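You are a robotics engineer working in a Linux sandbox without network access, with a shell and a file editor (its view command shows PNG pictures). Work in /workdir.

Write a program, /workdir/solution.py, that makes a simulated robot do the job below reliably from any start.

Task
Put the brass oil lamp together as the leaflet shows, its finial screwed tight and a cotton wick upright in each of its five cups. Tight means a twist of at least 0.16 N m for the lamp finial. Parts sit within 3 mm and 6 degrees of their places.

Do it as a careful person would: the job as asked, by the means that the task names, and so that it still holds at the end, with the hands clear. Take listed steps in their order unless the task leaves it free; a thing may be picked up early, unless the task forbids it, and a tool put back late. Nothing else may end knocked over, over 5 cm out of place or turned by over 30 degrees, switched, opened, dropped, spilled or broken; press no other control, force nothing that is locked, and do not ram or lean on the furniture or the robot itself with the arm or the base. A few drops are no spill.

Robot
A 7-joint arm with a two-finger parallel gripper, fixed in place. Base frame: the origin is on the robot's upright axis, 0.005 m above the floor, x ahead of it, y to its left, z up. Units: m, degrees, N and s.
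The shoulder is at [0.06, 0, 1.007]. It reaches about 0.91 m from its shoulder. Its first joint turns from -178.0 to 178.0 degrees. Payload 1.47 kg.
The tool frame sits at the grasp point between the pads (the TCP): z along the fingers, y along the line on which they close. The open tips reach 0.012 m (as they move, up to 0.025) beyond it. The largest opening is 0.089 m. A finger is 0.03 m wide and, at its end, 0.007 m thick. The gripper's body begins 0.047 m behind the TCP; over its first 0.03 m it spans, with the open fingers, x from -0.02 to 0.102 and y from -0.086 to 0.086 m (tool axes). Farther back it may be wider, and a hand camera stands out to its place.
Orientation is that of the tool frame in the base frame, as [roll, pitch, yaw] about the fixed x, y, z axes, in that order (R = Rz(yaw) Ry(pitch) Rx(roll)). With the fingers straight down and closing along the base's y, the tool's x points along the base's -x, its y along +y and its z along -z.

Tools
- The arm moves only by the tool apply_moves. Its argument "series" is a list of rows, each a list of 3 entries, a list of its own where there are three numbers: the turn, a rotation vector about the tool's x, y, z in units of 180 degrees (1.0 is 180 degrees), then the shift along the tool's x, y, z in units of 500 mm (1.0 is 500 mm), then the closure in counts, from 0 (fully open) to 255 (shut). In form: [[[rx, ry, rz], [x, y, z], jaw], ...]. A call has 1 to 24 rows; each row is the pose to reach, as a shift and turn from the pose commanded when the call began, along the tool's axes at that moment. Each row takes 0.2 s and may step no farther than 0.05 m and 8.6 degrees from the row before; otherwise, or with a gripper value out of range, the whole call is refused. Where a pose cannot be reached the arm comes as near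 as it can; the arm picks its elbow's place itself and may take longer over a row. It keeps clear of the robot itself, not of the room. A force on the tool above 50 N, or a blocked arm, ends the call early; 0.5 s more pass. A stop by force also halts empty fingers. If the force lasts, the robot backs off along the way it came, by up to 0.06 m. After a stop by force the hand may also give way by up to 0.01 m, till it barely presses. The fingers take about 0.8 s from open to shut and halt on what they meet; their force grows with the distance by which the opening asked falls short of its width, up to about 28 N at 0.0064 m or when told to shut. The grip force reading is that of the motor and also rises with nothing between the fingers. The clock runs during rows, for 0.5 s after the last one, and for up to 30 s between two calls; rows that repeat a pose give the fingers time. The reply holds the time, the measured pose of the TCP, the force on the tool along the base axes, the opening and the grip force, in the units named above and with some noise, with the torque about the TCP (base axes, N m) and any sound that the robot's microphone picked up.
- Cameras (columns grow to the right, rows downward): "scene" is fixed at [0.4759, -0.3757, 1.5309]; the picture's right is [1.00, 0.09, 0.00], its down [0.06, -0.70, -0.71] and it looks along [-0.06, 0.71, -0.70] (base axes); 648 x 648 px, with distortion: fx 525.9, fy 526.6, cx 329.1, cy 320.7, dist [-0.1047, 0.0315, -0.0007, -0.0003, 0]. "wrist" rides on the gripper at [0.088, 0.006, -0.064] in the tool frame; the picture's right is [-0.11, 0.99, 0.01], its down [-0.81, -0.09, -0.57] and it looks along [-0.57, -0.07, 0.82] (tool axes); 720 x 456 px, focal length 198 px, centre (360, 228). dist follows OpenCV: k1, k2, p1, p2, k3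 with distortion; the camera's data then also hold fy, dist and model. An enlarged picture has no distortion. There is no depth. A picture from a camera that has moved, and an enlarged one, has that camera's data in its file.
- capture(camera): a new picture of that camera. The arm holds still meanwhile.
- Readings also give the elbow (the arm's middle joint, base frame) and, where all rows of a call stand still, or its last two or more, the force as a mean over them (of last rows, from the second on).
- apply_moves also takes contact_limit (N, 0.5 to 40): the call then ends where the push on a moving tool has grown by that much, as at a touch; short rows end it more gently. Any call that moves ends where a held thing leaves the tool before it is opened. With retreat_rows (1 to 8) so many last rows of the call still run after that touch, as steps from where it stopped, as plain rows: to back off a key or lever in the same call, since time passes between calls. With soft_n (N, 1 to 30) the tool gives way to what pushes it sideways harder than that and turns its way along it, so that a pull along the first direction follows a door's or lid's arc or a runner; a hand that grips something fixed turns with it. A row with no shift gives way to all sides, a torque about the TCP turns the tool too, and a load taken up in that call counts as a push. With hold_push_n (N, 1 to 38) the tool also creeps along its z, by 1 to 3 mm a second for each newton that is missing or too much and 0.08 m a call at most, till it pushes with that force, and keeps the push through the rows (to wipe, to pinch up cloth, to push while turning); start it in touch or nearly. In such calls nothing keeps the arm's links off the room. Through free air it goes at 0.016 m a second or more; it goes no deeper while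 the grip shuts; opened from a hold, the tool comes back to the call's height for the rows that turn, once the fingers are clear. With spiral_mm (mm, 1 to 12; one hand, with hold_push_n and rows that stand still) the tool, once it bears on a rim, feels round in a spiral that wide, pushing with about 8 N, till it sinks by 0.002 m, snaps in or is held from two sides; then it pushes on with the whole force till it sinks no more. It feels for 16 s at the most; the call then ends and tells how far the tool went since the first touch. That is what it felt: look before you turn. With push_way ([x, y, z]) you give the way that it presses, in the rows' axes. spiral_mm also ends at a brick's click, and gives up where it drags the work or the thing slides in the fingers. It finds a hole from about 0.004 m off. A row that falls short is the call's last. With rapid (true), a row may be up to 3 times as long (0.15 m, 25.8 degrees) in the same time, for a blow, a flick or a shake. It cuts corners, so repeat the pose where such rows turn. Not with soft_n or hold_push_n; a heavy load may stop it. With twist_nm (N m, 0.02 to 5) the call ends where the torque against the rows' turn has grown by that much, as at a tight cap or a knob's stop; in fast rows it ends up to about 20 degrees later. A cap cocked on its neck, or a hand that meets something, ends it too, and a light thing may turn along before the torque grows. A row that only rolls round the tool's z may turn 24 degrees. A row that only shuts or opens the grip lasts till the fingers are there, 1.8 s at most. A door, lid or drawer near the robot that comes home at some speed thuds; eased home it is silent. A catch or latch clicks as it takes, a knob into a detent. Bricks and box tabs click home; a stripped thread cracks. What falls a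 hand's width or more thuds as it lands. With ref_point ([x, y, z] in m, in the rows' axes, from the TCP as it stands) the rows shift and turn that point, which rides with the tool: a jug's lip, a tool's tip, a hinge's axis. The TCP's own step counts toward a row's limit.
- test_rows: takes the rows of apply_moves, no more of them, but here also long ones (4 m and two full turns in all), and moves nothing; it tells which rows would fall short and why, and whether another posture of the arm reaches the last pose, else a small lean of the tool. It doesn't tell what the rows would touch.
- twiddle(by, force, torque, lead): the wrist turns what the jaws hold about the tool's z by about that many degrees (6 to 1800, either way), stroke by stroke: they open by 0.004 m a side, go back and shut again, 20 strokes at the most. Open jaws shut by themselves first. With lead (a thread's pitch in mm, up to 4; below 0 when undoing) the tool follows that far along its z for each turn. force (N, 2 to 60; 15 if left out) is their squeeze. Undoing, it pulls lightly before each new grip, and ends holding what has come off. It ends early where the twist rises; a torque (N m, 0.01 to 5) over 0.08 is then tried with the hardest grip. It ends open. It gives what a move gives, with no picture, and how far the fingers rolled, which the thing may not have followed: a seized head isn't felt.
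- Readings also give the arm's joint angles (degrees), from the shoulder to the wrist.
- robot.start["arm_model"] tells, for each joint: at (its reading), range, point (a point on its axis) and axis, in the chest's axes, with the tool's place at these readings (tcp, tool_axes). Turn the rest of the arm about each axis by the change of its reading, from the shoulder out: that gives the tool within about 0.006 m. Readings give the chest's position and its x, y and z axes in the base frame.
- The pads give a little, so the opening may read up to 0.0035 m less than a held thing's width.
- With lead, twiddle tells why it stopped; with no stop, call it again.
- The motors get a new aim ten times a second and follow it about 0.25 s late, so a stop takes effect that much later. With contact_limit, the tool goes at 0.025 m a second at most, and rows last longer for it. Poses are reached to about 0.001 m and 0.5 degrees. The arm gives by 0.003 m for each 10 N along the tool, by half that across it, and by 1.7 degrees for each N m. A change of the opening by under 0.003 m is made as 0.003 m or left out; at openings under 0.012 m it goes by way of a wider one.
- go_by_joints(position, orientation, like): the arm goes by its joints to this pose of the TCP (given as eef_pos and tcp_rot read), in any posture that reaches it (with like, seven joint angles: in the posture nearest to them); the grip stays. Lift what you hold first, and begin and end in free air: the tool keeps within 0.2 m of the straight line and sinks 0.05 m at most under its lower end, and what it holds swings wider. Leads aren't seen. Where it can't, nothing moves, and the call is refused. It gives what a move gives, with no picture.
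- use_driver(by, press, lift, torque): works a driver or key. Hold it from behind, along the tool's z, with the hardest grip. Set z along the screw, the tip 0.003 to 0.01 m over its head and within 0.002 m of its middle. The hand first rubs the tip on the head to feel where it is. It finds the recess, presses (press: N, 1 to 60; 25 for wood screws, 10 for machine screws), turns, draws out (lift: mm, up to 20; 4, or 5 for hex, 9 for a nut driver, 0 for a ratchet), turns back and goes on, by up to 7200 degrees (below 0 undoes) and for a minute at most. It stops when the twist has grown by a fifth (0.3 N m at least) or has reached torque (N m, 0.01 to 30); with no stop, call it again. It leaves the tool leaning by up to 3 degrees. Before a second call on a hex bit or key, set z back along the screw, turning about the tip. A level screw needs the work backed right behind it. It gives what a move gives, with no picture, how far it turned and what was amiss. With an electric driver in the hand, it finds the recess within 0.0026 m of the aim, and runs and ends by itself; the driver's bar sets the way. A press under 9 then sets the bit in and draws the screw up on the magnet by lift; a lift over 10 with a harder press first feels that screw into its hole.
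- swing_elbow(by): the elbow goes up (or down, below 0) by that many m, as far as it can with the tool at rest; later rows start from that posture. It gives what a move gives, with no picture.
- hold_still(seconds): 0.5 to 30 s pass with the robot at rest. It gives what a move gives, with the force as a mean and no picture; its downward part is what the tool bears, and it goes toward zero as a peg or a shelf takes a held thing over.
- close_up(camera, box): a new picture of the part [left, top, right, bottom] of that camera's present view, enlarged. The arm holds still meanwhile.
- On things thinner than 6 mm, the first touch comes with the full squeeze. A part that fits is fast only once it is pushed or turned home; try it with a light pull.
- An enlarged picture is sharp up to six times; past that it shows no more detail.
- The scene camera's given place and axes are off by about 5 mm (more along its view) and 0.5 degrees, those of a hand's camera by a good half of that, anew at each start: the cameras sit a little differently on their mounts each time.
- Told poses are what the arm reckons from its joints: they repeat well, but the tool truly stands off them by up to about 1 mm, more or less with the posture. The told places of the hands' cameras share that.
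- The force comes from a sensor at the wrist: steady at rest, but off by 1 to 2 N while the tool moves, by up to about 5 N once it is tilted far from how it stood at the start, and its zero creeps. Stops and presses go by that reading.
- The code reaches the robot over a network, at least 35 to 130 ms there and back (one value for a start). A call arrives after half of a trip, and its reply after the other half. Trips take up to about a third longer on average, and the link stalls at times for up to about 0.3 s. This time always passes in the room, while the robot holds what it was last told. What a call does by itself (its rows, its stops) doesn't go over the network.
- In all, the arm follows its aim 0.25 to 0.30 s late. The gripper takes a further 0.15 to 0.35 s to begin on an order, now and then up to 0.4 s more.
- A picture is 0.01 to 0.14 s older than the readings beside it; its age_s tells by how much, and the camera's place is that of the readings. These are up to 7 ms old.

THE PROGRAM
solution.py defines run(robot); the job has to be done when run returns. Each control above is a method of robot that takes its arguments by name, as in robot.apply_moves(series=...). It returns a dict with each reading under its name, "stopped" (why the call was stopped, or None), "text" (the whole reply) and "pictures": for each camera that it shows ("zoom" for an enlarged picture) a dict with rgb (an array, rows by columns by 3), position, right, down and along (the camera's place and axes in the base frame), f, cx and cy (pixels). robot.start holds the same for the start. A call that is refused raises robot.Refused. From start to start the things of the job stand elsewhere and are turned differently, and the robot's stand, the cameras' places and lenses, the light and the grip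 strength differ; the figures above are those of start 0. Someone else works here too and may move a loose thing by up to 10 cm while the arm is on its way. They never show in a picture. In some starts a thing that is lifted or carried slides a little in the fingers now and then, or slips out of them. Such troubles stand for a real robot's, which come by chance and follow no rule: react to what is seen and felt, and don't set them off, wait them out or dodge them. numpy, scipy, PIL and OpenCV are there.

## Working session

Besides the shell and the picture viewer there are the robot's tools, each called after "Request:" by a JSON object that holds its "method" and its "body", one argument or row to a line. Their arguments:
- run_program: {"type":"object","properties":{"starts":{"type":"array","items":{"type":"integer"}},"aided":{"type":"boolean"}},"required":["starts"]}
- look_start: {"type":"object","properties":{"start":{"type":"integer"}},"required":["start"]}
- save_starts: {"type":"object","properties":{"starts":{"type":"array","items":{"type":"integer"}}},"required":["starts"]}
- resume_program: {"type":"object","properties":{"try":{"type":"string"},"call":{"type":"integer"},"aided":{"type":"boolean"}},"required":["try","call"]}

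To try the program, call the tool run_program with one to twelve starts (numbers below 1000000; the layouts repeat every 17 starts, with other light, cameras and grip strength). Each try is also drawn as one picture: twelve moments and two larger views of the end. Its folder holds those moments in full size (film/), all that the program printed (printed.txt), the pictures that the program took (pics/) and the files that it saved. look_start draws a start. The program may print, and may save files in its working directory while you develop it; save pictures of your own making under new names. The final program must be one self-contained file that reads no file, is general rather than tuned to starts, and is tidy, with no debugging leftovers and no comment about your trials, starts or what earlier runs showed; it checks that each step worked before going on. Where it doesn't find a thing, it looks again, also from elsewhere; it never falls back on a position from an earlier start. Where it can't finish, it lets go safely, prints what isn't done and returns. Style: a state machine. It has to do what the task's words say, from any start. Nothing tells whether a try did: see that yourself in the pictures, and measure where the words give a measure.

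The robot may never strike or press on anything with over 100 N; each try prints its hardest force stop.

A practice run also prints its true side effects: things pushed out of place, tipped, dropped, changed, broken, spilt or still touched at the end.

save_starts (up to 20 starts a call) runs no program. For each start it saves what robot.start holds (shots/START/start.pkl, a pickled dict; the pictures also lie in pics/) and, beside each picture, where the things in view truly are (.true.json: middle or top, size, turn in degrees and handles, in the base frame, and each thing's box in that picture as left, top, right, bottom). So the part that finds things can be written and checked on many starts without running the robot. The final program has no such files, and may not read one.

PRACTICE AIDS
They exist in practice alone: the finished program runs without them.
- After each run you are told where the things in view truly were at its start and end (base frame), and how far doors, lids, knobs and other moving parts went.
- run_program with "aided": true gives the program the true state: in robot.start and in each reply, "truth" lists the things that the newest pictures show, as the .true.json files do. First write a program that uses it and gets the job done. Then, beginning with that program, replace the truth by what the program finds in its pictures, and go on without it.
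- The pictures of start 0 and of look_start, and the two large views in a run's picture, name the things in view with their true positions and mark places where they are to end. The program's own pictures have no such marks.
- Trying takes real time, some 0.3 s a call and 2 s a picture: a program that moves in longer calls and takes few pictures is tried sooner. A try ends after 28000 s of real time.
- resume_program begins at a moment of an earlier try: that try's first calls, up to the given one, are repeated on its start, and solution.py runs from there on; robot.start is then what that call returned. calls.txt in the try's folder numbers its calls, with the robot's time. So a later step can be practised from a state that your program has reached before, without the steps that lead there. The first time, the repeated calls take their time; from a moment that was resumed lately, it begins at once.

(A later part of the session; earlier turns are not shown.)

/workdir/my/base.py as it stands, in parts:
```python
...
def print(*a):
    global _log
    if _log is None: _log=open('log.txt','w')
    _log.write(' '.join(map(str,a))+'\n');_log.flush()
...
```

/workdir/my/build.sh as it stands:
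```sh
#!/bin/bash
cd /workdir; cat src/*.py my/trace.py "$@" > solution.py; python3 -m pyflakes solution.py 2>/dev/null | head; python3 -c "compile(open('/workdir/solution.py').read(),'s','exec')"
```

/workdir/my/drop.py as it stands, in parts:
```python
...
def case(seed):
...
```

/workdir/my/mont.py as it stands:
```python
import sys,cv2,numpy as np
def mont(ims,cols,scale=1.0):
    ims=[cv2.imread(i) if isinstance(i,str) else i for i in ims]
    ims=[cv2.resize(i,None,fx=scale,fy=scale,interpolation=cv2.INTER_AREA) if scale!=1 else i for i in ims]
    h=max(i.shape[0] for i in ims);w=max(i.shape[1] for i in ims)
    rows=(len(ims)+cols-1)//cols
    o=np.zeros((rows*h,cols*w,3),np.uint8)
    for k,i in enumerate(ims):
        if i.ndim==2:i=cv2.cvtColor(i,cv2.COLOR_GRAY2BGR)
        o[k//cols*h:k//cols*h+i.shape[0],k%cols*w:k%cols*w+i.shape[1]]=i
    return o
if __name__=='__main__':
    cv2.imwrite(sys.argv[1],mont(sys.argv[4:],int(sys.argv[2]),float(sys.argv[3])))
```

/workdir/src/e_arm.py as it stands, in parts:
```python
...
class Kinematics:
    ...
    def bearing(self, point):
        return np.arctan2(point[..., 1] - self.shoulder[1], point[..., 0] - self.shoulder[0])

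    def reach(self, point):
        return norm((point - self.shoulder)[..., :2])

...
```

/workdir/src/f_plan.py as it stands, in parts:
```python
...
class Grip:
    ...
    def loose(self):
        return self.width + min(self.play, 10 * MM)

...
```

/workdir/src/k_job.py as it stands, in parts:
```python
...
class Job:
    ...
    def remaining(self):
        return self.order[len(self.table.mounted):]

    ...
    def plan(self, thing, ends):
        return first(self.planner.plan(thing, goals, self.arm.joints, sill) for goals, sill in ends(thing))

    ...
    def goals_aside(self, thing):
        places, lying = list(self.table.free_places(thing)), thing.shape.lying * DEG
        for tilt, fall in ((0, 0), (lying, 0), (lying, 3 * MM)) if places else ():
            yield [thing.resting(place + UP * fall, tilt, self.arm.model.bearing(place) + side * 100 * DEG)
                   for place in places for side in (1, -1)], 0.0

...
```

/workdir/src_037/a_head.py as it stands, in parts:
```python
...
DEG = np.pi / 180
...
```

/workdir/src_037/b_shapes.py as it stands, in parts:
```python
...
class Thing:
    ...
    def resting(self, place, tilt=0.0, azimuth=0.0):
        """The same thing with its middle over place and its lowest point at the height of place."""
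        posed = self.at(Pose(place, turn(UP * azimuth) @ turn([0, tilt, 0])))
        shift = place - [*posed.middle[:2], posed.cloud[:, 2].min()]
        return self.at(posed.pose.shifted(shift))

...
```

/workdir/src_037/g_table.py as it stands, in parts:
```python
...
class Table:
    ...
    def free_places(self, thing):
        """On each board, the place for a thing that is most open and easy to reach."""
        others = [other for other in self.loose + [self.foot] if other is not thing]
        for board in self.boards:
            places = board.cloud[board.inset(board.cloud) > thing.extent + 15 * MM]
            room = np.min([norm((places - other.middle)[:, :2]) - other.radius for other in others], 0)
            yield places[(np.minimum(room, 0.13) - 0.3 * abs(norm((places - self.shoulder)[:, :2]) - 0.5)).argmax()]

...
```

```bash
cd /workdir && cat src/i_scout.py src/j_skills.py
```

```text
# ---------------------------------------------------------------- getting about and looking

ROUGH_TABLE_HEIGHT = 0.74      # of an ordinary table; it only aims the first look
REDDEST_WHITE = 0.15           # the redness of paper in very warm light
PARTS = STEM + (DISH, FINIAL) + (WICK,) * len(CUP_PLACES)


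class Mover:
    """Takes the hand, and what it holds, from place to place over the top of everything."""

    def __init__(self, arm, table):
        self.arm, self.planner = arm, Planner(arm.model, table)
        self.way = UP              # by which the hand leaves its present place

    def rise(self):
        porch, top = self.planner.ascent(self.arm.aim, self.way, self.arm.held)
        if top.p[2] > self.arm.aim.p[2] + 2 * MM:
            self.arm.move(porch, top)
        self.way = UP

    def go_over(self, site):
        """Travels to aloft over a site; returns the pose at which to stop on the way down."""
        porch, top = self.planner.ascent(site.tool, site.way, self.arm.held)
        self.travel(top, site.joints)
        self.way = site.way
        return porch

    def travel(self, tool, joints):
        arm = self.arm
        self.rise()
        route = arm.held and self.planner.route(arm.aim, arm.joints, tool, joints, arm.held)
        if route:
            arm.move(*route[1:])
            return
        try:
            self.swing(tool, joints)
        except Refusal:
            TRACE("refused", (np.degrees(arm.joints).round(), np.degrees(joints).round()))
            self.planner.shunned.append(tool)
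            self.relax(arm.joints[0])
            self.relax(joints[0])
            self.swing(tool, joints)

    def swing(self, tool, joints):
        """Changes the arm's posture aloft. Where the robot declines to do so with a load, rows lead it there."""
        arm, forward = self.arm, self.arm.model.forward
        stopovers = self.planner.stopovers(arm.joints, joints, arm.held)
        for pose, posture in [(forward(stopover)[0], stopover) for stopover in stopovers] + [(tool, joints)]:
            try:
                arm.swing_to(pose, posture)
            except Refusal:
                if not arm.held:
                    raise
                arm.move(*(forward(between)[0] for between in np.linspace(arm.joints, posture, 12)[1:-1]), pose)

    def relax(self, bearing):
        """Takes up an easy posture, aloft, at that bearing."""
        tool = Pose(self.arm.model.shoulder + 0.5 * heading(bearing), tool_axes(bearing, 0))
        tool = self.planner.aloft(tool, self.arm.held).shifted(UP * 0.06)
        self.swing(tool, self.arm.model.postures([tool])[0][0])

    def go_to_easiest(self, tools, drawbacks):
        """Travels to one of several poses, raised where need be; returns its index."""
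        tools = [tool.at_height(max(tool.p[2], self.planner.aloft(tool, self.arm.held).p[2])) for tool in tools]
        joints, strain, _ = self.arm.model.postures(tools)
        best = np.argmin(strain + drawbacks + self.planner.misgivings(tools))
        if strain[best] == np.inf:
            raise Setback("a pose is out of reach")
        self.travel(tools[best], joints[best])
        return best

    def look_from(self, eye, target, azimuth=None):
        """Brings the camera to eye, or as near to that as is easy for the arm."""
        out, shifts = heading(self.arm.model.bearing(eye)), np.arange(-0.24, 0.25, 0.04)
        self.go_to_easiest([self.arm.viewpoint(eye + shift * out, target, azimuth) for shift in shifts], 15 * abs(shifts))
        self.arm.rest()


class Scout:
    """Looks round with the empty hand and keeps the table up to date."""

    def __init__(self, mover, table):
        self.mover, self.arm, self.model, self.table = mover, mover.arm, mover.arm.model, table
        self.slants = itertools.cycle((0.0, 0.0, 0.3, -0.3, 0.15))     # vary the viewpoints from one look to the next

    def axes_at(self, point):
        """The level directions away from the shoulder and to the left of that."""
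        bearing = self.model.bearing(point)
        return heading(bearing), heading(bearing + 90 * DEG)

    def overviews(self):
        """Wide pictures of the table: the scene camera's, then the hand's from ever other places."""
        yield View.of(self.arm.call("capture", camera="scene")["pictures"]["scene"])
        for bearing in np.radians([20, -20, 60, -60]):
            eye = Pose(self.model.shoulder + 0.48 * heading(bearing)).at_height(self.table.z + 0.55).p
            self.mover.look_from(eye, eye - UP)
            yield self.arm.wide_view()

    def sight_foot(self, guess, offset, azimuth):
        """Looks at the foot from that offset; returns it as seen and the views."""
        base = guess.pose.p
        self.mover.look_from(base + offset, base + 0.1 * UP, self.model.bearing(base) + azimuth)
        views = [self.arm.photograph(ring(base, guess.radius), 0.035), self.arm.photograph(guess.top, 0.04)]
        foot = fit(find_foot(guess, views, 0.04), views, 1.5 * MM, tilt=0.01, slack=0)
        TRACE("foot", foot, views)
        return foot, views

    def measure_foot(self):
        """Finds the foot. Seen from all round it gives the table's height, the parts' size and the camera's mount."""
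        for view in self.overviews():
            foot = find_foot(Thing(FOOT, Pose(view.on_level(view.centre, self.table.z)), 1.0), [view], 0.5)
            left, sightings = self.axes_at(foot.middle)[1], []
            for height, aside, azimuth in ((0.38, 0.2, 90), (0.44, 0.26, 0), (0.44, -0.26, 0),
                                           (0.38, -0.2, -90), (0.42, 0.16, -90)):
                if foot.support > FAINT:
                    foot, views = self.sight_foot(foot, height * UP + aside * left, azimuth * DEG)
                    sightings += [(foot, views)] * (foot.support > LIKELY)
            if len(sightings) == 5:
                self.table.foot, self.arm.mount_error = fit_mount(sightings)
                return
        raise Setback("the lamp's foot isn't to be seen")

    def read_leaflet(self):
        """Finds the leaflet and returns the stem's parts in its order. Its paper tells what white looks like."""
        base = self.table.foot.pose.p
        for aside in np.radians([0, 35, -35, 70, -70]):
            azimuth = self.model.bearing(base) + aside
            place = base + 0.3 * heading(azimuth)
            self.mover.look_from(base + 0.5 * UP, place + 0.08 * UP, azimuth)
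            wide = replace(self.arm.wide_view(), white=REDDEST_WHITE)
            leaflet = find_leaflet(self.table, wide, place, azimuth + np.pi)
            TRACE("leafwide", leaflet, [wide])
            view = self.arm.photograph(leaflet.corners, 0.01, least_zoom=4)
            leaflet = refit_leaflet(self.table, leaflet, view)
            TRACE("leaflet", leaflet, [view])
            order = leaflet.support > SURE and read_stem_order(leaflet, view)
            if order:
                self.table.leaflet = leaflet
                self.arm.whites = {"wrist": wide.redness_of(leaflet), "zoom": view.redness_of(leaflet)}
                return order
        raise Setback("the leaflet can't be read")

    def find_boards(self):
        base = self.table.foot.pose.p
        out, left = self.axes_at(base)
        for aside in (0, 0.2, -0.2):
            if len(self.table.boards) < 2:
                self.mover.look_from(base + aside * left + 0.56 * UP - 0.04 * out, base + aside * left)
                self.table.boards += find_boards(self.table, self.arm.wide_view())

    def two_views(self, centre, radius):
        """Sharp pictures of a circle round centre from two sides."""
        out, left = self.axes_at(centre)
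        reach, across = self.model.reach(centre), unit(left + next(self.slants) * out)
        eyes = [centre + (np.clip(reach, 0.42, 0.56) - reach) * out + side * across + 0.42 * UP for side in (0.13, -0.13)]
        views = []
        for eye in sorted(eyes, key=lambda eye: norm(eye - self.arm.pose.p)):
            self.mover.look_from(eye, centre)
            views.append(self.arm.photograph(ring(centre, radius), 0.01, least_zoom=5))
        return views

    def survey(self, centres, radius):
        """Takes stock anew of the loose things round these places."""
        table, spots = self.table, []
        for centre in sorted(centres, key=lambda centre: norm(centre - self.arm.pose.p)):
            centre = np.append(centre[:2], table.z)
            views = self.two_views(centre, radius)
            TRACE("pano", (centre, radius), views)
            coarse = [view.halved() for view in views]
            table.boards = [refit_board(board, coarse) if norm(board.corners - centre).max() < radius else board
                            for board in table.boards]
            table.loose = [thing for thing in table.loose if norm(thing.middle - centre) > radius - thing.extent]
            spots += find_spots(table, views, centre, radius)
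        name_spots(table, spots, self.missing())

    def search(self, shape, last_seen=None):
        """Surveys the place where something went astray, the boards, the foot's tray and then, for that
        shape, all round."""
        table = self.table
        if last_seen is not None:
            self.survey([last_seen], 0.22)
        if self.missing():
            self.find_boards()
            self.survey([board.middle for board in table.boards], 0.3)
        if self.missing():
            spots = find_spots(table, self.view_lamp(), table.foot.pose.p, table.foot.radius + 0.01)
            name_spots(table, spots, self.missing(), on_foot=True)
        out, left = self.axes_at(table.foot.middle)
        for aside, ahead in ((0, 0), (0.3, 0.2), (-0.3, 0.2), (0.48, -0.08), (-0.48, -0.08)):
            if all(thing.shape is not shape for thing in table.loose):
                with suppress(Refusal):
                    self.survey([table.foot.middle + aside * left + ahead * out], 0.28)
        TRACE("loose", table.loose)
        TRACE("missing", [shape.name for shape in self.missing()])

    def view_lamp(self):
        """Measures the lamp's place anew, even if it was moved; returns views of it from two sides."""
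        table, views = self.table, []
        out, left = self.axes_at(table.foot.middle)

        def portrait(lamp):
            base, top = lamp.pose.p, lamp.pose.p + UP * table.foot.height
            return self.arm.photograph([*ring(base, lamp.radius), *ring(top - 0.03 * UP, 0.075), top + 0.05 * UP],
                                       0.012, least_zoom=4)

        for side in sorted((left, -left), key=lambda side: -side @ self.arm.pose.p):
            self.mover.look_from(table.foot.pose.p + 0.42 * UP + 0.22 * side - 0.03 * out, table.foot.middle)
            lamp = table.whole_lamp
            views.append(portrait(lamp))
            if fit(lamp, views[-1:], shift=0.02 * LEVEL, tilt=0).support < FAINT:
                lamp = sweep(lamp, [self.arm.wide_view()], 0.12, 3 * MM)
                views[-1] = portrait(lamp)
            lamp = fit(lamp, views, 4 * MM, shift=0.02 * LEVEL, tilt=0)
            if lamp.support > FAINT:
                table.foot = table.foot.at(lamp.pose)
        TRACE("lamp", table.lamp + [replace(table.foot, support=lamp.support)], views)
        return views

    def review_lamp(self, order):
        """Lists as mounted just what is seen in its place. The stem's parts can't come off, so they are seen once."""
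        table, views = self.table, self.view_lamp()

        def confirm(shape, pose, least):
            guess = best_roll(Thing(shape, pose, table.scale), views)
            guess = sweep(guess, views, 0, MM, np.arange(14 if shape is FINIAL else 1) * MM)
            seen = fit(guess, views, 2 * MM, shift=2 * MM, tilt=8 * DEG, hidden_by=table.lamp, in_sight=0.3)
            TRACE("confirm", (shape.name[:4], round(seen.support, 2), ((seen.pose.p - pose.p) * 1000).round(1), round(seen.tilt / DEG)) if seen.support > least else round(seen.support, 2))
            if seen.support > least and norm(seen.middle - guess.middle) < 3 * MM and seen.tilt < 6 * DEG:
                table.mount(seen.at(seen.pose.turned(swing(seen.axis, UP), seen.middle)))
                return True
            return False

        table.mounted = [thing for thing in table.mounted if thing.shape in STEM]
        for shape in order[len(table.mounted):order.index(WICK)]:
            if not confirm(shape, table.seat, FAINT):
                return
        for cup in table.cups:
            confirm(WICK, Pose(cup), LIKELY if paleness(Thing(WICK, Pose(cup), table.scale), views) > 0.4 else 1.1 * SURE)

    def missing(self):
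        listed = Counter(thing.shape for thing in self.table.loose + self.table.mounted)
        return list((Counter(PARTS) - listed).elements())


# ---------------------------------------------------------------- the hand's work

THREAD_PITCH = 1.25            # mm, that of an M8 rod
TIGHTENING_TWIST = 0.25        # N m


class Fitter:
    """Takes things and puts them where they belong."""

    def __init__(self, mover, table):
        self.mover, self.arm, self.planner, self.table = mover, mover.arm, mover.planner, table

    def close_look(self, thing):
        self.arm.rest()
        return self.arm.photograph(thing.middle, thing.extent + 15 * MM)

    def take(self, errand):
        """Checks from close by that the thing is still there, grips it and lifts it."""
        arm, grip, site = self.arm, errand.grip, errand.take
        porch = self.mover.go_over(site)
        arm.set_opening(grip.wide)
        arm.move(porch)
        view = self.close_look(site.thing)
        standing = np.sin(site.thing.tilt) < DEG
        seen = fit(site.thing, [view], 5 * MM, shift=(0.01, 0.01, MM), tilt=0 if standing else (0.05, 0.05, 0.3),
                   hidden_by=[other for other in self.table.loose if other is not errand.thing], in_sight=0.3)
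        TRACE("seen", [site.thing, seen], [view])
        if seen.support < max(FAINT, 0.5 * site.thing.support):
            self.table.phantoms.append(errand.thing)
            raise Setback(f"the {seen.shape.name} isn't where it was")
        spin = 0 if standing else np.angle(complex(*seen.axis[:2]) / complex(*site.thing.axis[:2])) * np.sin(seen.tilt)
        tool = site.tool.turned(turn(UP * spin), site.thing.middle).shifted(seen.middle - site.thing.middle)
        if not (arm.feel(tool.shifted(site.way * 4 * MM), 4) and arm.feel(tool, 4, 0.008)):
            TRACE("touch", ((arm.pose.p - tool.p) * 1000, arm.reading["contact_force"]))
            if arm.pose.p[2] > tool.p[2] + 2 * MM:
                raise Setback(f"something is in the way of the {seen.shape.name}")
            arm.move(arm.aim.shifted(UP * 0.7 * MM))
        arm.set_opening(0)
        TRACE("shut", (round(1000 * (arm.opening - grip.width), 1), arm.reading["grip_force"], arm.reading["contact_force"]))
        if not -3 * MM < arm.opening - grip.width < grip.doubt:
            self.table.phantoms += [errand.thing] * (arm.opening < 3 * MM)
            arm.set_opening(grip.wide)
            raise Setback(f"the fingers missed the {seen.shape.name}")
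        held = seen.at(arm.pose.inverse() @ seen.pose)     # the pads then square it and centre it
        squared = grip.held.axis if abs(grip.held.axis[1]) > 0.5 else held.axis * [1, 0, 1]
        arm.held = held.at(held.pose.turned(swing(held.axis, squared), held.middle).shifted(held.middle * [0, -1, 0]))
        self.table.loose.remove(errand.thing)
        arm.move(arm.aim.shifted(site.way * 0.05), speed=0.08)

    def measure_held(self, views):
        """Finds how the thing sits in the fingers now; it may have slid, swivelled or, if it is a wick, tipped."""
        held, views = self.arm.held, [view.from_tool() for view in views]
        tips = (0, -12, 12) if held.shape is WICK else (0,)
        leeway = dict(reach=3 * MM, shift=1.5 * MM, tilt=np.radians([1 + max(tips), 10, 1 + max(tips)]))
        seen = fit(held, views, **leeway)
        TRACE("held", [held, seen], views)
        if seen.support < 0.75 * held.support:
            turns = [turn([0, swivel * DEG, 0]) @ turn(tip * DEG * np.cross(held.axis, [0, 1, 0]))
                     for swivel in range(-30, 31, 15) for tip in tips]
            poses = [held.pose.turned(R, UP * 0.02).shifted(-slide * MM * self.arm.pose.R[2])
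                     for R in turns for slide in range(0, 13, 4)]
            moved = likeliest(fit(held.at(pose), views[-1:], **leeway) for pose in poses)
            TRACE("held", [held, moved], views)
            seen = moved if moved.support > 1.15 * fit(seen, views[-1:], **leeway).support else seen
        if seen.support > FAINT:
            self.arm.held = seen

    def vantages(self, above, target):
        """Two poses, one on each side of above, from which the camera sees the most of the lamp round target."""
        arm, cloud = self.arm, self.table.whole_lamp.cloud
        cloud = cloud[np.argsort(norm(cloud - target))[:150]]
        side = unit(above.R[:, 1] * LEVEL)
        for sign in (1, -1):
            tools = [above.shifted(sign * aside * side + back * np.cross(UP, side))
                     for aside in (0.04, 0.07, 0.1) for back in np.arange(-0.09, 0.1, 0.03)]
            shown = [replace(arm.lens, pose=tool @ arm.mount, tool=tool, opening=arm.opening, held=arm.held)
                     .shows(cloud).mean() for tool in tools]
            joints, strain, _ = arm.model.postures(tools, arm.joints)
            away = norm(np.array([tool.p for tool in tools]) - above.p)
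            yield tools[np.argmax(shown - 4 * away - 0.05 * strain - 0.2 * abs(joints - arm.joints).max(1))]

    def take_aim(self, site, target):
        """Goes over the lamp and measures it and the held thing in the same pictures. Returns the pose in
        which the thing stands upright on target."""
        arm, views = self.arm, []
        self.mover.go_over(site)
        above = arm.aim
        for tool in list(self.vantages(above, target)):
            arm.move(tool)
            arm.rest()
            views.append(arm.photograph([*ring(target - UP * 0.015, 0.025), *arm.pose.out(arm.held.cloud[::20])], 0.015))
        lamp = fit(self.table.whole_lamp, views, 3 * MM, tilt=0)
        TRACE("aim", [self.table.foot, lamp], views)
        if lamp.support < FAINT or norm(lamp.pose.p - self.table.foot.pose.p) > 6 * MM:
            raise Setback("the lamp isn't where it was")
        self.measure_held(views)
        arm.move(above)
        return self.aligned(site, target + lamp.pose.p - self.table.foot.pose.p)

    def aligned(self, site, place):
        """The pose near the site's in which the held thing lies as it should there, with its base at place."""
        carried, across = site.tool @ self.arm.held.pose, site.tool.R[:, 1]
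        swivel = turn_vector(swing(carried.R[:, 2], site.thing.axis)) @ across
        return site.tool.turned(turn(swivel * across), carried.p).shifted(place - carried.p)

    def lower(self, depth, force, speed, free):
        """Feels down by that depth and gives way to what rubs from the side; free is the force on the
        tool in free air. Returns how far short it stays."""
        arm = self.arm
        goal = arm.aim.shifted(-UP * depth)
        for _ in range(10):
            before = arm.pose.p[2]
            if arm.feel(goal, force, speed):
                return 0.0
            push = arm.rest() - free
            short = arm.pose.p[2] - goal.p[2]
            TRACE("stop", (round(depth * 1000, 1), round(short * 1000, 1), push))
            if short < 0.35 * min(depth, 0.01) or (norm(push[:2]) < 0.4 and before - arm.pose.p[2] < MM):
                break
            goal = goal.shifted(0.6 * MM * unit(push * LEVEL) * (norm(push[:2]) > 0.4))
            arm.move(goal.at_height(arm.pose.p[2] + 0.5 * MM))
        return short

    def hover(self, tool, height):
        """Stops so high over a pose; returns the force on the tool there."""
        self.arm.move(tool.shifted(self.mover.way * (height + 0.02)))
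        goal = tool.shifted(self.mover.way * height)
        if not self.arm.feel(goal, 5) and self.arm.pose.p[2] > goal.p[2] + 3 * MM:
            raise Setback("something is in the way")
        TRACE("sag", ((self.arm.pose.p - self.arm.aim.p) * 1000, turn_vector(self.arm.aim.R.T @ self.arm.pose.R) / DEG))
        return self.arm.rest()

    def let_go(self, grip):
        self.arm.held = None
        self.arm.set_opening(grip.loose)
        self.arm.move(self.arm.aim.shifted(self.mover.way * 0.04), speed=0.06)

    def thread(self, errand):
        """Slides the held part down the rod to its seat."""
        tip = self.table.foot.top
        tool = self.take_aim(errand.leave, tip)
        free = self.hover(tool, 4 * MM)
        seat = tool.p[2] - (tip[2] - errand.leave.thing.pose.p[2])
        for level, speed in ((tool.p[2] - 10 * MM, 0.008), (seat + 4 * MM, 0.025), (seat - 3 * MM, 0.006)):
            if level + self.lower(self.arm.aim.p[2] - level, 5, speed, free) > max(level + 7 * MM, seat + 11 * MM):
                self.arm.move(self.arm.aim.at_height(tool.p[2] + 0.01), speed=0.03)
                raise Setback(f"the {errand.thing.shape.name} doesn't go down the rod")
        self.let_go(errand.grip)

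    def perch(self, errand):
        """Sets the held finial on the rod's tip."""
        tool = self.take_aim(errand.leave, self.table.foot.top)
        self.lower(12 * MM, 4, 0.005, self.hover(tool, 4 * MM))
        TRACE("perch", (tool.p[2] - self.arm.pose.p[2]) * 1000)
        if tool.p[2] - self.arm.pose.p[2] < 1.5 * MM:
            raise Setback("the finial doesn't go onto the rod")
        self.let_go(errand.grip)

    def plant(self, errand):
        """Stands the held wick in its cup."""
        tool = self.take_aim(errand.leave, errand.leave.thing.pose.p)
        if self.lower(12 * MM, 3, 0.008, self.hover(tool, 12 * MM)) > 3 * MM:
            raise Setback("the wick doesn't go into its cup")
        self.let_go(errand.grip)

    def put_down(self, grip, site):
        """Lays the held thing on the table or a board."""
        self.arm.move(self.mover.go_over(site))
        self.measure_held([self.close_look(self.arm.held.at(self.arm.pose @ self.arm.held.pose))])
        tool = self.aligned(site, site.thing.pose.p)
        self.hover(tool, 0.04)
        if self.arm.feel(tool.shifted(UP * 4 * MM), 4):
            self.arm.feel(tool.shifted(-UP * 2 * MM), 3, 0.006)
        self.let_go(grip)

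    def stroke(self, site, shift):
        """Rolls a thing along under the shut fingertips."""
        arm = self.arm
        self.mover.go_over(site)
        arm.set_opening(0)
        self.hover(site.tool, 0.04)
        if not arm.feel(site.tool.shifted(UP * 5 * MM), 4) or arm.feel(site.tool.shifted(-UP * 6 * MM), 3, 0.005):
            raise Setback(f"the {site.thing.shape.name} isn't where it was")
        TRACE("stroke", ((arm.pose.p - site.tool.p) * 1000, shift * 1000, arm.rest()), [arm.wide_view()])
        arm.move(arm.aim.shifted(-UP * MM))
        TRACE("pressed", arm.rest())
        arm.feel(arm.aim.shifted(shift), 12, 0.015)
        TRACE("stroked", (arm.reading["stopped"], arm.rest()), [arm.wide_view()])
        arm.move(arm.aim.shifted(UP * 0.02), speed=0.02)

    def tighten(self, finial):
        """Screws the finial down from above; returns whether the twist rose to what was asked."""
        arm, views = self.arm, []
        width = 2 * finial.radius

        def over(finial, azimuth):
            return Pose(finial.pose.p + UP * (3 * MM + fingertip(width)),
                        tool_axes(arm.model.bearing(finial.middle) + azimuth, 0))

        sides = np.radians([85, -85])
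        side = sides[self.mover.go_to_easiest([over(finial, side) for side in sides], [0, 0.3])]
        arm.set_opening(width + 22 * MM)
        for azimuth in (side, 0):
            arm.move(over(finial, azimuth).shifted(UP * 0.04))
            views.append(self.close_look(finial))
        finial = fit(finial, views, tilt=3 * DEG)
        TRACE("finial", finial, views)
        if finial.support < FAINT or not arm.feel(over(finial, 0), 5):
            raise Setback("the finial isn't on the rod")
        for _ in range(5):
            reply = arm.call("twiddle", by=1800, force=15, torque=TIGHTENING_TWIST, lead=THREAD_PITCH)
            TRACE("twiddle", (reply["stopped"], reply["text"][:200], arm.pose.p * 1000))
            arm.aim = arm.pose
            if reply["stopped"]:
                break
        arm.set_opening(width + 22 * MM)
        return "torque asked" in (reply["stopped"] or "")
```

```bash
cd /workdir && cat my/sim.py my/why.py my/par.sh my/trace.py my/ed.py my/brief.py
```

```text
exec(open('/workdir/my/off.py').read());exec(open('/workdir/my/aid.py').read())
G=pickle.load(open('/workdir/data/gt.pkl','rb'))
class FakeRobot:
    def __init__(s,n): s.start=pickle.load(open(f'/workdir/shots/{n}/start.pkl','rb'))
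def lean_of(g): a=g.held.axis;return round(np.degrees(np.arctan2(a[0],-a[2])))
def job_of(a):
    if '_' in a:
        r,_,st=a.partition(':');s=int(r.split('start')[1])%17;J=Job(FakeRobot(s));T=table_of(r,f'state{st}.pkl' if st else os.path.basename(sorted(glob.glob(f'/workdir/runs/{r}/state*.pkl'))[0]))
        for k in('foot','loose','mounted','boards','leaflet'): setattr(J.table,k,getattr(T,k))
        if not T.loose: J.table.loose=[T.grounded(Thing(SH[n],Pose(p,R),T.scale)) for n,p,R in G[s]]
        lv=traces(r,'leaflet')
        if lv: J.table.leaflet=refit_leaflet(T,T.leaflet,lv[-1][1][0])
    else:
        s=int(a);J=Job(FakeRobot(s));D=pickle.load(open(f'/workdir/data/{s}.pkl','rb'));sc=D['truth'][0]['size'][2]/.228;T=J.table
        T.foot=true_thing(D['truth'][0],sc);furnish(T,D['more']);T.loose=[T.grounded(Thing(SH[n],Pose(p,R),sc)) for n,p,R in G[s]]
    return J
def simulate(J,quiet=True):
    T=J.table
    for k in range(len(J.remaining)+5):
        if not J.remaining: break
        J.twist_reached=True;t=time.time();st=J.choose().__name__;e=J.errand;dt=time.time()-t
        if st=='take':
            u=e.thing;on=norm((e.leave.thing.middle-T.foot.middle)*LEVEL)<T.foot.radius;T.loose.remove(u)
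            if not quiet or u.tilt>.1 or not on or e.take.cost+e.leave.cost>3.5 or e.grip.play<.01:
                print(f"{u.shape.name[:4]}({u.tilt/DEG:.0f}{'' if on else '>%.0f'%(e.leave.thing.tilt/DEG)}):{lean_of(e.grip)}/{e.grip.cost:.1f}{'T'*(e.grip.play<.01)}{'D'*int(e.grip.doubt>.004)}{'E'*int(abs(e.grip.held.axis[1])>.5)},{e.take.cost:.1f}{'n'*int(e.take.joints[5]<0)},{e.leave.cost:.1f}{'n'*int(e.leave.joints[5]<0)} {dt:.0f}s",end=' | ')
            T.mount(e.leave.thing) if on else T.loose.append(e.leave.thing)
        else:
            for u in T.loose:
                r=u.shape is J.remaining[0] and J.planner.stroke(u,J.arm.joints)
                if r: break
            if not r: print('STUCK',J.remaining[0].name,end=' ');return False
            site,sh=r;ac=unit(np.cross(UP,u.axis));mv=sh-ac*(ac@sh)*(1-1/1.6)
            print('stroke',u.shape.name[:4],(mv*1000).round()[:2],'across %.0f'%(mv@ac*1000),'lean %.0f'%(angle_between(site.tool.R[:,2],-UP)/DEG),end=' | ')
            T.loose.remove(u);T.loose.append(u.at(u.pose.shifted(mv)))
    return not J.remaining
if __name__=='__main__':
  for a in sys.argv[1:]:
    print(a,end=': ');simulate(job_of(a));print(flush=True)
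__name__='x';exec(open('/workdir/my/sim.py').read())
def stages(P,thing,tools,terrain,openings):
    tools=np.array(tools);o=[len(tools)];shut,hand=(hand_at(round(x/MM)) for x in openings)
    for points,gap,least in ((shut.fingers, MM, 3 * MM), (hand.body, 5 * MM, 6 * MM), (hand.fingers, MM, 3 * MM)):
        tools=tools[terrain.room(np.array([t.out(points) for t in tools]),gap)>=least];o.append(len(tools))
        if not len(tools): return o+[0]*(7-len(o))
    j,s,l=P.model.postures(tools);o.append(int((s<np.inf).sum()));o.append(int(((s<np.inf)&(terrain.room(l,.055)>=.06)).sum()))
    o.append(int(bool(P.best_site(thing,tools,terrain,openings,np.zeros(7)))));return o
def top(J,u,r=.15):
    te=J.table.terrain(u.middle);h=te.levels[0].reshape(te.side,te.side);k=int(r/te.CELL);c=te.side//2
    im=cv2.applyColorMap(np.clip(np.sqrt(np.maximum(h[c-k:c+k,c-k:c+k][::-1,::-1]-J.table.z,0)/.25)*255,0,255).astype(np.uint8),cv2.COLORMAP_TURBO);return cv2.resize(im,(450,450))
ims=[]
for a in sys.argv[1:]:
    J=job_of(a);simulate(J);T,P,K=J.table,J.planner,J.arm.model;u=[x for x in T.loose if x.shape is J.remaining[0]][0];te=T.terrain(u.middle,without=u)
    print('\n',a,u.middle,u.axis,'reach',K.reach(u.middle),'bearing',K.bearing(u.middle)/DEG);ims.append(top(J,u))
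    for goals,sill in J.goals_aside(u):
        print('aside',[(lean_of(g),stages(P,u,[g.tool(u,r) for r in P.ROLLS],te,(g.width,g.wide))[1:]) for g in grips_for(u,goals[0],sill,T.foot) if g.play<.01 and stages(P,u,[g.tool(u,r) for r in P.ROLLS],te,(g.width,g.wide))[3]])
    crest=u.cloud[u.cloud[:,2]>u.cloud[:,2].max()-.0005].mean(0);ac=unit(np.cross(UP,u.axis))
    print('ways',(T.ways_out(u)[:,:2]*1000).round().tolist())
    for lean in np.arange(-63,64,7)*DEG:
        tools=[]
        for way in(ac,-ac):
            R=tool_axes(np.arctan2(way[1],way[0]),0)@turn([lean*np.sign(way@ac),0,0]);tools.append(Pose(crest-R@[0,7*MM*np.sign(lean*(way@ac)),fingertip(0)],R))
        print(round(lean/DEG),''.join(map(str,stages(P,u,tools,te,(0,0))[1:])),end=' ')
cv2.imwrite('/tmp/a.jpg',np.hstack(ims))
#!/bin/bash
export OMP_NUM_THREADS=1 OPENBLAS_NUM_THREADS=1
f=$1;shift;a=("$@");n=${#a[@]};h=$(((n+1)/2))
python3 $f ${a[@]:0:$h} > /tmp/o1 2>&1 &
python3 $f ${a[@]:$h} > /tmp/o2 2>&1
wait;cat /tmp/o1 /tmp/o2
import pickle,time
LOG=open('log.txt','w');NP=[0];T0=time.time()
np.set_printoptions(precision=2,suppress=True,linewidth=200)
def log(*a): print(*[round(float(x),3) if isinstance(x,(float,np.floating)) else x for x in a],file=LOG,flush=True)
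def pk(t):
    if isinstance(t,Thing): return ('T',t.shape.name,t.pose.p,t.pose.R,t.scale,t.support)
    if isinstance(t,Slab): return ('S',t.pose.p,t.pose.R,t.half,t.ruling,t.pale,t.support)
    if isinstance(t,View): return dict(png=cv2.imencode('.png',t.rgb)[1],pose=(t.pose.p,t.pose.R),focal=t.focal,centre=t.centre,tool=(t.tool.p,t.tool.R),opening=t.opening,held=pk(t.held),valid=None if t.valid is None else cv2.imencode('.png',t.valid)[1])
    if isinstance(t,list): return [pk(x) for x in t]
    return t
def desc(t):
    if isinstance(t,Thing): return f'{t.shape.name}@{(t.middle*1000).round(1)} tilt {t.tilt/DEG:.1f} s {t.scale:.3f} sup {t.support:.2f}'
    if isinstance(t,Slab): return f'slab@{(t.middle*1000).round(1)} {(t.half*1000).round(1)} sup {t.support:.2f}'
    if isinstance(t,list): return ' | '.join(str(desc(x)) for x in t)
    return t
def TRACE(tag,what=None,views=()):
    if not isinstance(tag,str): return
    if tag=='store': return store(what.table,what.arm,f'state{len(what.table.mounted)}.pkl')
    if tag=='errand' and what is None: return
    if tag=='errand':
        e=what;a=e.grip.held.axis;what=f'{desc(e.thing)} lean {np.degrees(np.arctan2(a[0],-a[2])):.0f} at {e.grip.held.pose.p*1000} w {e.grip.width*1000:.1f} cost {e.grip.cost:.1f} {e.take.cost:.1f} {e.leave.cost:.1f} to {e.leave.thing.pose.p*1000} {np.degrees(e.take.joints).round()} {np.degrees(e.leave.joints).round()}'
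    if tag=='SETBACK' and not isinstance(what,Setback):
        import traceback;traceback.print_exc()
    if tag=='STATE':
        import resource;what=(*what,resource.getrusage(resource.RUSAGE_SELF).ru_maxrss//1024)
    if tag=='icons': what=np.diag(what)*1000
    if views:
        NP[0]+=1;pickle.dump(dict(tag=tag,what=pk(what),views=pk(list(views))),open(f'd{NP[0]:03d}_{tag}.pkl','wb'))
    log(f'[{time.time()-T0:.0f}s]',NP[0] if views else '',tag,desc(what[-1] if tag=='lamp' else what))
def store(T,arm,name='state.pkl'):
    pickle.dump(dict(err=(arm.mount_error.p,arm.mount_error.R),foot=pk(T.foot),loose=pk(T.loose),mounted=pk(T.mounted),boards=pk(T.boards),leaflet=pk(T.leaflet),truth=arm.robot.start.get('truth')),open(name,'wb'))
def sub(f,a,b):
    f='/workdir/src/'+f;s=open(f).read();assert s.count(a)==1,(f,s.count(a),a);open(f,'w').write(s.replace(a,b))
def between(f,a,b,new):
    f='/workdir/src/'+f;s=open(f).read();i=s.index(a);j=s.index(b,i+1) if b else len(s);open(f,'w').write(s[:i]+new+s[j:])
import sys,re,glob
def dz(l):
    m=re.findall(r'@\[([^\]]*)\] tilt ([\d.]+) s [\d.]+ sup ([\d.]+)',l)
    a,b=[[float(x) for x in k[0].split()] for k in m[:2]];return '('+','.join(f'{y-x:.1f}' for x,y in zip(a,b))+f') {float(m[1][1])-float(m[0][1]):.0f}d {m[1][2][1:]}'
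for r in sys.argv[1:]:
    print('\n##',r,end='')
    for l in open(f'{r}/log.txt'):
        w=l.split();k=w[2] if w[1].isdigit() else w[1];rest=re.sub(r' +',' ',re.sub(r'np.float64|array|[()]','',l.split(k,1)[1].strip()))
        if k=='errand': print('\n'+rest.split('@')[0][:6],re.search(r'tilt \d+',rest)[0][5:],re.search(r'lean \S+',rest)[0][5:],end=': ')
        elif k in('seen','aim','held'): print(k+w[1],dz(l),end=' | ')
        elif k=='shut': print('shut',rest.split(',')[0],end=' | ')
        elif k=='lamp': print('lamp',rest[-3:],end=' | ')
        elif k=='twiddle': print('tw',rest[:9],end=' | ')
        elif k in('STATE','sag','loose','foot','pano','leaflet','leafwide','icons','confirm','missing'): pass
        else: print(k+(w[1] if w[1].isdigit() else ''),rest[:150],end=' | ')
```

```bash
cd /workdir && cat src/e_arm.py
```

```text
# ---------------------------------------------------------------- the arm

class Setback(Exception):
    """A step did not work out; the job looks again and retries."""


class Refusal(Setback):
    """The robot turned a call down and didn't move."""


def pose_of(reading):
    return Pose(np.array(reading["eef_pos"], float),
                Rotation.from_euler("xyz", reading["tcp_rot"], degrees=True).as_matrix())


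class Kinematics:
    """The arm's model, solved with the elbow kept up."""

    def __init__(self, start):
        model, chest = start["arm_model"], np.array(start["chest position"])
        self.zero = np.radians(model["at"])
        self.points, self.axes = np.array(model["point"]) + chest, unit(model["axis"])
        self.tool = Pose(np.array(model["tcp"]) + chest, pose_of(start).R)
        tool, points = self.forward(np.zeros(7))
        self.shoulder = points[1]
        self.upper_arm, self.forearm = points[3] - points[1], points[5] - points[3]
        self.wrist = tool.into(points[5])

    def bearing(self, point):
        return np.arctan2(point[..., 1] - self.shoulder[1], point[..., 0] - self.shoulder[0])

    def reach(self, point):
        return norm((point - self.shoulder)[..., :2])

    def drawn_in(self, tool):
        """The pose, shifted level toward the shoulder as far as the arm's length makes it necessary."""
        shifts = np.outer(np.arange(0, 0.2, 0.004), -heading(self.bearing(tool.p)))
        shoulder = tool.into(self.shoulder - shifts)
        span = np.hypot(norm(shoulder[:, :2]) - abs(self.wrist[0]), shoulder[:, 2] - self.wrist[2])
        return tool.shifted(shifts[np.argmax(span < 0.98 * (norm(self.upper_arm) + norm(self.forearm)))])

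    def forward(self, joints):
        """The tool's pose and a point on each joint's axis."""
        R, shift, points = np.eye(3), np.zeros(3), []
        for point, axis, angle in zip(self.points, self.axes, joints - self.zero):
            points.append(R @ point + shift)
            R = R @ turn(axis * angle)
            shift = points[-1] - R @ point
        return Pose(shift, R) @ self.tool, np.array(points)

    def postures(self, poses, near=None):
        """For each pose of the tool: joint angles, their strain (infinite if out of reach) and points
        along wrist and forearm. It takes the most relaxed posture, or the one closest to near."""
        p = np.array([pose.p for pose in poses])[:, None]
        x, y, z = np.array([pose.R for pose in poses]).transpose(2, 0, 1)[:, :, None]
        j7 = np.radians(np.arange(-165.5, 166, 3))[:, None]
        hinge = -np.sin(j7) * x - np.cos(j7) * y
        wrist = p + self.wrist[2] * z + self.wrist[0] * (np.cos(j7) * x - np.sin(j7) * y)
        a, b, c = norm(self.upper_arm), norm(self.forearm), norm(wrist - self.shoulder)
        slope = np.arctan2(self.reach(wrist), wrist[..., 2] - self.shoulder[2])
        j1 = self.bearing(wrist)
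        j2 = slope - np.arccos(np.clip((a * a + c * c - b * b) / (2 * a * c), -1, 1))
        pitch = slope + np.arccos(np.clip((b * b + c * c - a * a) / (2 * b * c), -1, 1))
        j2, pitch = j2 - np.arctan2(*self.upper_arm[::2]), pitch - np.arctan2(*self.forearm[::2])
        along = np.dstack([np.sin(pitch) * np.cos(j1), np.sin(pitch) * np.sin(j1), np.cos(pitch)])
        level = np.dstack([-np.sin(j1), np.cos(j1), 0 * j1])
        j5 = np.arctan2(dot(np.cross(level, hinge), along), dot(level, hinge))
        j6 = np.arctan2(dot(np.cross(along, z), hinge), dot(along, z))
        joints = np.dstack([j1, j2, 0 * j1, pitch - j2, j5, j6, 0 * j1 + j7.T])
        skew = dot(along, hinge)
        solved = np.pad(skew[:, 1:] * skew[:, :-1] <= 0, ((0, 0), (0, 1)))
        strain = np.where(solved, self.strain(joints), np.inf)
        rank = strain if near is None else norm(joints - np.reshape(near, (-1, 1, 7))) + 1e-3 * strain
        best = np.arange(len(p)), rank.argmin(1)
        wrist, hinge, along = wrist[best], hinge[best], along[best]
        bracket = [wrist - 0.05 * hinge - k * 0.05 * along for k in range(3)]       # where the forearm bows out
        links = [wrist + 0.035 * hinge] + bracket + [wrist - k * 0.04 * along for k in range(7)]
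        return joints[best], strain[best], np.stack(links, 1)

    @staticmethod
    def strain(joints):
        """Grows as the wrist nears its limits or the arm is stretched out or folded up."""
        j1, j2, _, j4, j5, j6, j7 = np.moveaxis(np.degrees(joints), -1, 0)
        allowed = (abs(j1) < 165) & (abs(j2) < 105) & (j4 > 38) & (j4 < 165) & (abs(j5) < 160) & (j6 > -80) & (j6 < 150)
        wrist = (j5 / 120) ** 4 + np.exp(-(j6 / 20) ** 2) + 1.5 * (j6 < 0) + (j7 / 135) ** 6
        arm = (np.maximum([(60 - j4) / 20, (j4 - 140) / 12, (-30 - j2) / 12], 0) ** 2).sum(0)
        return np.where(allowed, wrist + arm, np.inf)


class Arm:
    """Moves the robot to poses in the base frame and takes pictures."""

    def __init__(self, robot):
        self.robot, self.reading = robot, robot.start
        self.model = Kinematics(robot.start)
        self.aim, self.jaw = self.pose, 0
        self.held = None           # the thing in the fingers, in the tool frame
        self.lens = View.of(robot.start["pictures"]["wrist"])
        self.told_mount = self.pose.inverse() @ self.lens.pose
        self.mount_error = Pose(np.zeros(3))
        self.whites = {"wrist": View.white, "zoom": View.white}     # each kind of picture has its own colour cast

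    @property
    def pose(self):
        return pose_of(self.reading)

    @property
    def joints(self):
        return np.radians(self.reading["joint angles"])

    @property
    def opening(self):
        return self.reading["opening"]

    @property
    def mount(self):
        return self.told_mount @ self.mount_error

    def call(self, control, **arguments):
        try:
            reply = getattr(self.robot, control)(**arguments)
        except self.robot.Refused as refusal:
            raise Refusal(f"{control} was refused: {refusal}") from refusal
        if "eef_pos" in reply:
            self.reading = {**self.reading, **reply}
        if reply.get("stopped"):
            self.aim = self.pose
            if "left the tool" in reply["stopped"]:
                self.held = None
                raise Setback("a part slipped out of the fingers")
        return reply

    def rows(self, poses):
        steps = [self.aim.inverse() @ pose for pose in poses]
        return [[(turn_vector(step.R) / np.pi).tolist(), (step.p / 0.5).tolist(), self.jaw] for step in steps]

    def follow(self, poses, **options):
        """Runs through the poses, one a row. Returns False if a touch ended the move."""
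        for row in range(0, len(poses), 24):
            batch = poses[row:row + 24]
            reply = self.call("apply_moves", series=self.rows(batch), **options)
            if reply["stopped"]:
                return False
            if "out of reach" in reply["text"]:
                self.aim = self.pose
                raise Setback("a pose is out of reach")
            self.aim = batch[-1]
        return True

    @staticmethod
    def paced(path, speed):
        """The rows that run along a path of poses at that speed."""
        rows = np.cumsum([0] + [max(norm(b.p - a.p) / (0.2 * speed), norm(turn_vector(a.R.T @ b.R)) / (8 * DEG), 1e-6)
                                for a, b in zip(path, path[1:])])
        marks = np.interp(np.linspace(0, rows[-1], int(rows[-1]) + 2)[1:-1], rows, np.arange(len(path)))
        return [path[int(mark)].toward(path[int(mark) + 1], mark % 1) for mark in marks] + [path[-1]]

    def move(self, *path, speed=0.2):
        if not self.follow(self.paced([self.aim, *path], speed) + [path[-1]]):
            raise Setback(f"a move ended early: {self.reading['stopped']}")

    def feel(self, goal, force, speed=0.025):
        """Moves slowly toward goal; returns False if it touched something first."""
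        return self.follow(self.paced([self.aim, goal], speed), contact_limit=force)

    def swing_to(self, goal, joints):
        reply = self.call("go_by_joints", position=goal.p.tolist(), like=np.degrees(joints).tolist(),
                          orientation=Rotation.from_matrix(goal.R).as_euler("xyz", degrees=True).tolist())
        if reply["stopped"]:
            raise Setback("the arm met something")
        self.aim = goal

    def set_opening(self, opening):
        self.jaw = int(np.clip(round(255 * (1 - opening / FULL_OPENING)), 0, 255))
        self.follow([self.aim])

    def rest(self):
        """Waits for a moment; returns the mean force on the tool."""
        reply = self.call("hold_still", seconds=0.5)
        return np.array(reply.get("mean force", reply["contact_force"]))

    def hand_view(self, reply, kind):
        view = View.of(reply["pictures"][kind])
        return replace(view, pose=view.pose @ self.mount_error, tool=view.pose @ self.told_mount.inverse(),
                       opening=self.opening, held=self.held, white=self.whites[kind])

    def wide_view(self):
        return self.hand_view(self.call("capture", camera="wrist"), "wrist")

    def enlarged(self, middle, zoom):
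        half = self.lens.size / 2 / zoom
        middle = np.clip(middle, half, self.lens.size - half)
        box = np.concatenate([middle - half, middle + half]).round().astype(int).tolist()
        return self.hand_view(self.call("close_up", camera="wrist", box=box), "zoom")

    def photograph(self, points, margin, least_zoom=1.3):
        """An enlarged hand picture of the points and a margin round them, pieced together if need be."""
        lens = replace(self.lens, pose=self.pose @ self.mount)
        around = unit([step for step in itertools.product((-1, 0, 1), repeat=3) if any(step)])
        pixels = lens.project((np.reshape(points, (-1, 1, 3)) + margin * around).reshape(-1, 3))
        low, high = np.clip([pixels.min(0), pixels.max(0)], 0, lens.size)
        span = np.maximum(high - low, 1)
        counts = np.ceil(span * least_zoom / lens.size).astype(int)
        zoom = min(6, 0.95 * (counts * lens.size / span).min())
        tiles = [self.enlarged(low + span * np.add(cell, 0.5) / counts, zoom) for cell in np.ndindex(*counts)]
        if len(tiles) == 1:
            return tiles[0]
        zoom = min(zoom, 4)
        return stitched(tiles, replace(tiles[0], focal=lens.focal * zoom, centre=(lens.centre - low) * zoom), span * zoom)

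    def viewpoint(self, eye, target, azimuth=None):
        """The tool's pose that puts the camera at eye with the target clear of the fingers."""
        azimuth = self.model.bearing(eye) if azimuth is None else azimuth
        sight = target - eye
        R = tool_axes(azimuth, 17 * DEG + np.arctan2(sight @ heading(azimuth), -sight[2]))
        return Pose(eye - R @ self.mount.p, R)
```

```bash
cd /workdir && cat my/off.py && bash my/build.sh && timeout 550 bash my/par.sh my/drop.py 13 32 60 44
```

```text
import sys,os,glob,pickle,time
sys.path.insert(0,'/workdir/my')
from mont import mont
for _f in sorted(glob.glob('/workdir/src/*.py')): exec(compile(open(_f).read(),_f,'exec'))
np.set_printoptions(precision=2,suppress=True,linewidth=170)
def mkview(d): return View(cv2.imdecode(d['png'],1),Pose(*d['pose']),d['focal'],d['centre'],tool=Pose(*d['tool']),opening=d['opening'])
def load(s):
    D=pickle.load(open(f'/workdir/data/{s}.pkl','rb'));V={}
    for tag,d in D['views']: V.setdefault(tag,[]).append(mkview(d))
    D['V']=V;D['s']=D['truth'][0]['size'][2]/.228;D['table']=D['truth'][0]['foot_top_z'][0];return D
def shape_of(n):
    for k,s in (('foot',FOOT),('bell',BELL),('wide',WIDE),('vase',VASE),('narrow',NARROW),('neck',NECK),('dish',DISH),('finial',FINIAL),('cotton',WICK)):
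        if k in n: return s
def true_thing(t,s):
    sh=shape_of(t['name']);R=turn(UP*t['yaw']*DEG)@turn([0,-t['tilt']*DEG,0])
    if sh is DISH:
        R=R@turn(UP*90*DEG);return Thing(sh,Pose(np.array(t['centre'])-R[:,2]*sh.height*s/2-R[:,0]*.0054*s,R),s)
    return Thing(sh,Pose(np.array(t['centre'])-R[:,2]*sh.height*s/2,R),s)
def draw(v,things,k=1,txt=None,sp=1.5):
    im=cv2.resize(v.rgb[...,::-1],None,fx=k,fy=k)
    for t in things:
        P,A,o=t.edges(v.pose.p,sp*MM);ok=v.shows(P)
        for u,oo in zip(v.project(P[ok]),o[ok]): cv2.circle(im,tuple(np.round(((u+.5)*k-.5)*8).astype(int)),5,(255,0,0) if oo else (255,0,255),-1,cv2.LINE_AA,3)
    if txt is not None: cv2.putText(im,str(txt),(3,14),0,.45,(0,0,255),1)
    return im
SH={x.name:x for x in STEM+(DISH,FINIAL,WICK,FOOT)}
SH['lamp']=FOOT
def un(t):
    if isinstance(t,list): return [un(x) for x in t]
    if isinstance(t,dict): return replace(mkview(t),held=un(t.get('held')),valid=None if t.get('valid') is None else cv2.imdecode(t['valid'],0))
    if isinstance(t,tuple) and isinstance(t[0],str) and t[0]=='T': return Thing(SH[t[1]],Pose(t[2],t[3]),t[4],t[5])
    if isinstance(t,tuple) and isinstance(t[0],str) and t[0]=='S': return Slab(Pose(t[1],t[2]),*t[3:])
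    return t
def traces(run,tag='*'):
    o=[]
    for f in sorted(glob.glob(f'/workdir/runs/{run}/d*{tag}*.pkl')):
        d=pickle.load(open(f,'rb'));o.append((un(d['what']),un(d['views'])))
    return o
def table_of(run,name='state.pkl'):
    d=pickle.load(open(f'/workdir/runs/{run}/{name}','rb'));T=Table(un(d['foot']),np.array([.06,0,1.007]));T.loose,T.mounted,T.boards,T.leaflet=[un(d[k]) for k in('loose','mounted','boards','leaflet')];T.d=d;return T
def TRACE(*a): pass
13 bell 180 r0.50 cl0: bell(180>121):140/1.9,1.2,0.7 1s | bell(121>121):90/1.4,0.5,0.4 1s | bell(121>121):90/1.4,0.5,0.4 1s | bell(121>121):90/1.4,0.5,0.4 1s | bell(121>121):90/1.4,0.5,0.4 1s | bell(121>121):90/1.4,0.5,0.4 1s | FAIL
32 wick 97 r0.34 cl0: STUCK wick FAIL
60 bell 121 r0.62 cl0: bell(121>121):-130/1.8,2.5,0.5 1s | bell(121>121):-110/1.6,0.6,0.4 1s | bell(121>121):-110/1.6,0.6,0.4 1s | bell(121>121):-110/1.6,0.6,0.4 1s | bell(121>121):-110/1.6,0.6,0.4 1s | bell(121>121):-110/1.6,0.6,0.4 1s | FAIL
44 wick 97 r0.52 cl0: STUCK wick FAIL
```

```bash
cd /workdir && cat > my/t40.py <<'E'
import sys
args=sys.argv[1:];sys.argv=['x']
exec(open('/workdir/my/drop.py').read())
for seed in map(int,args):
    J=case(seed);T=J.table;u=[x for x in T.loose if x.shape is J.remaining[0]][0];print()
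    for place in list(T.free_places(u)):
        print(' place r%.2f'%J.arm.model.reach(place),end=' ')
        for az in range(0,360,30):
            v=u.resting(place,u.shape.lying*DEG,J.arm.model.bearing(place)+az*DEG)
            T.loose.remove(u);T.loose.append(v)
            e=J.plan(v,J.goals_on_lamp)
            g=next(J.goals_aside(v));e2=J.planner.plan(v,g[0],J.arm.joints,0)
            print(az,'%s/%s'%(e and '%.1f'%e.cost,e2 and '%.1f'%e2.cost),end=' ')
            T.loose.remove(v);T.loose.append(u)
        print()
E
timeout 550 bash my/par.sh my/t40.py 13 60 0 12
```

```text
13 bell 180 r0.50 cl0: 
 place r0.49 0 7.8/None 30 7.8/None 60 7.4/None 90 7.4/None 120 7.6/None 150 8.7/None 180 9.9/None 210 9.1/None 240 7.9/None 270 8.2/None 300 7.5/None 330 8.2/None 
 place r0.42 0 6.3/None 30 6.4/None 60 7.7/None 90 7.5/None 120 7.8/None 150 10.0/None 180 10.5/None 210 10.0/None 240 7.8/None 270 7.7/None 300 7.4/None 330 8.0/None 
60 bell 121 r0.62 cl0: 
 place r0.42 0 5.4/None 30 5.7/None 60 6.1/None 90 8.6/None 120 8.8/None 150 12.1/None 180 8.9/None 210 10.8/None 240 8.7/None 270 8.5/None 300 8.4/None 330 8.3/None 
 place r0.52 0 8.8/None 30 8.6/None 60 4.2/None 90 8.8/None 120 8.5/None 150 7.1/None 180 6.1/None 210 9.2/None 240 6.1/None 270 5.1/None 300 8.2/None 330 8.6/None 
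0 bell 121 r0.56 cl0: 
 place r0.50 0 8.4/None 30 8.6/None 60 7.3/None 90 7.7/None 120 8.6/None 150 9.4/None 180 8.2/None 210 8.7/None 240 7.6/None 270 7.6/None 300 7.5/None 330 7.9/None 
 place r0.53 0 7.1/None 30 8.5/None 60 7.6/None 90 7.3/None 120 7.4/None 150 7.2/None 180 8.7/None 210 8.7/None 240 6.6/None 270 7.2/None 300 7.4/None 330 8.2/None 
12 bell 121 r0.33 cl0: 
 place r0.47 0 9.2/None 30 8.2/None 60 8.7/None 90 None/None 120 9.6/None 150 9.9/None 180 10.0/None 210 8.5/None 240 7.2/None 270 7.4/None 300 9.4/None 330 8.6/None 
 place r0.53 0 7.2/None 30 7.9/None 60 7.6/None 90 7.8/None 120 8.1/None 150 8.8/None 180 9.8/None 210 9.2/None 240 6.8/None 270 None/None 300 7.1/None 330 7.5/None 
```

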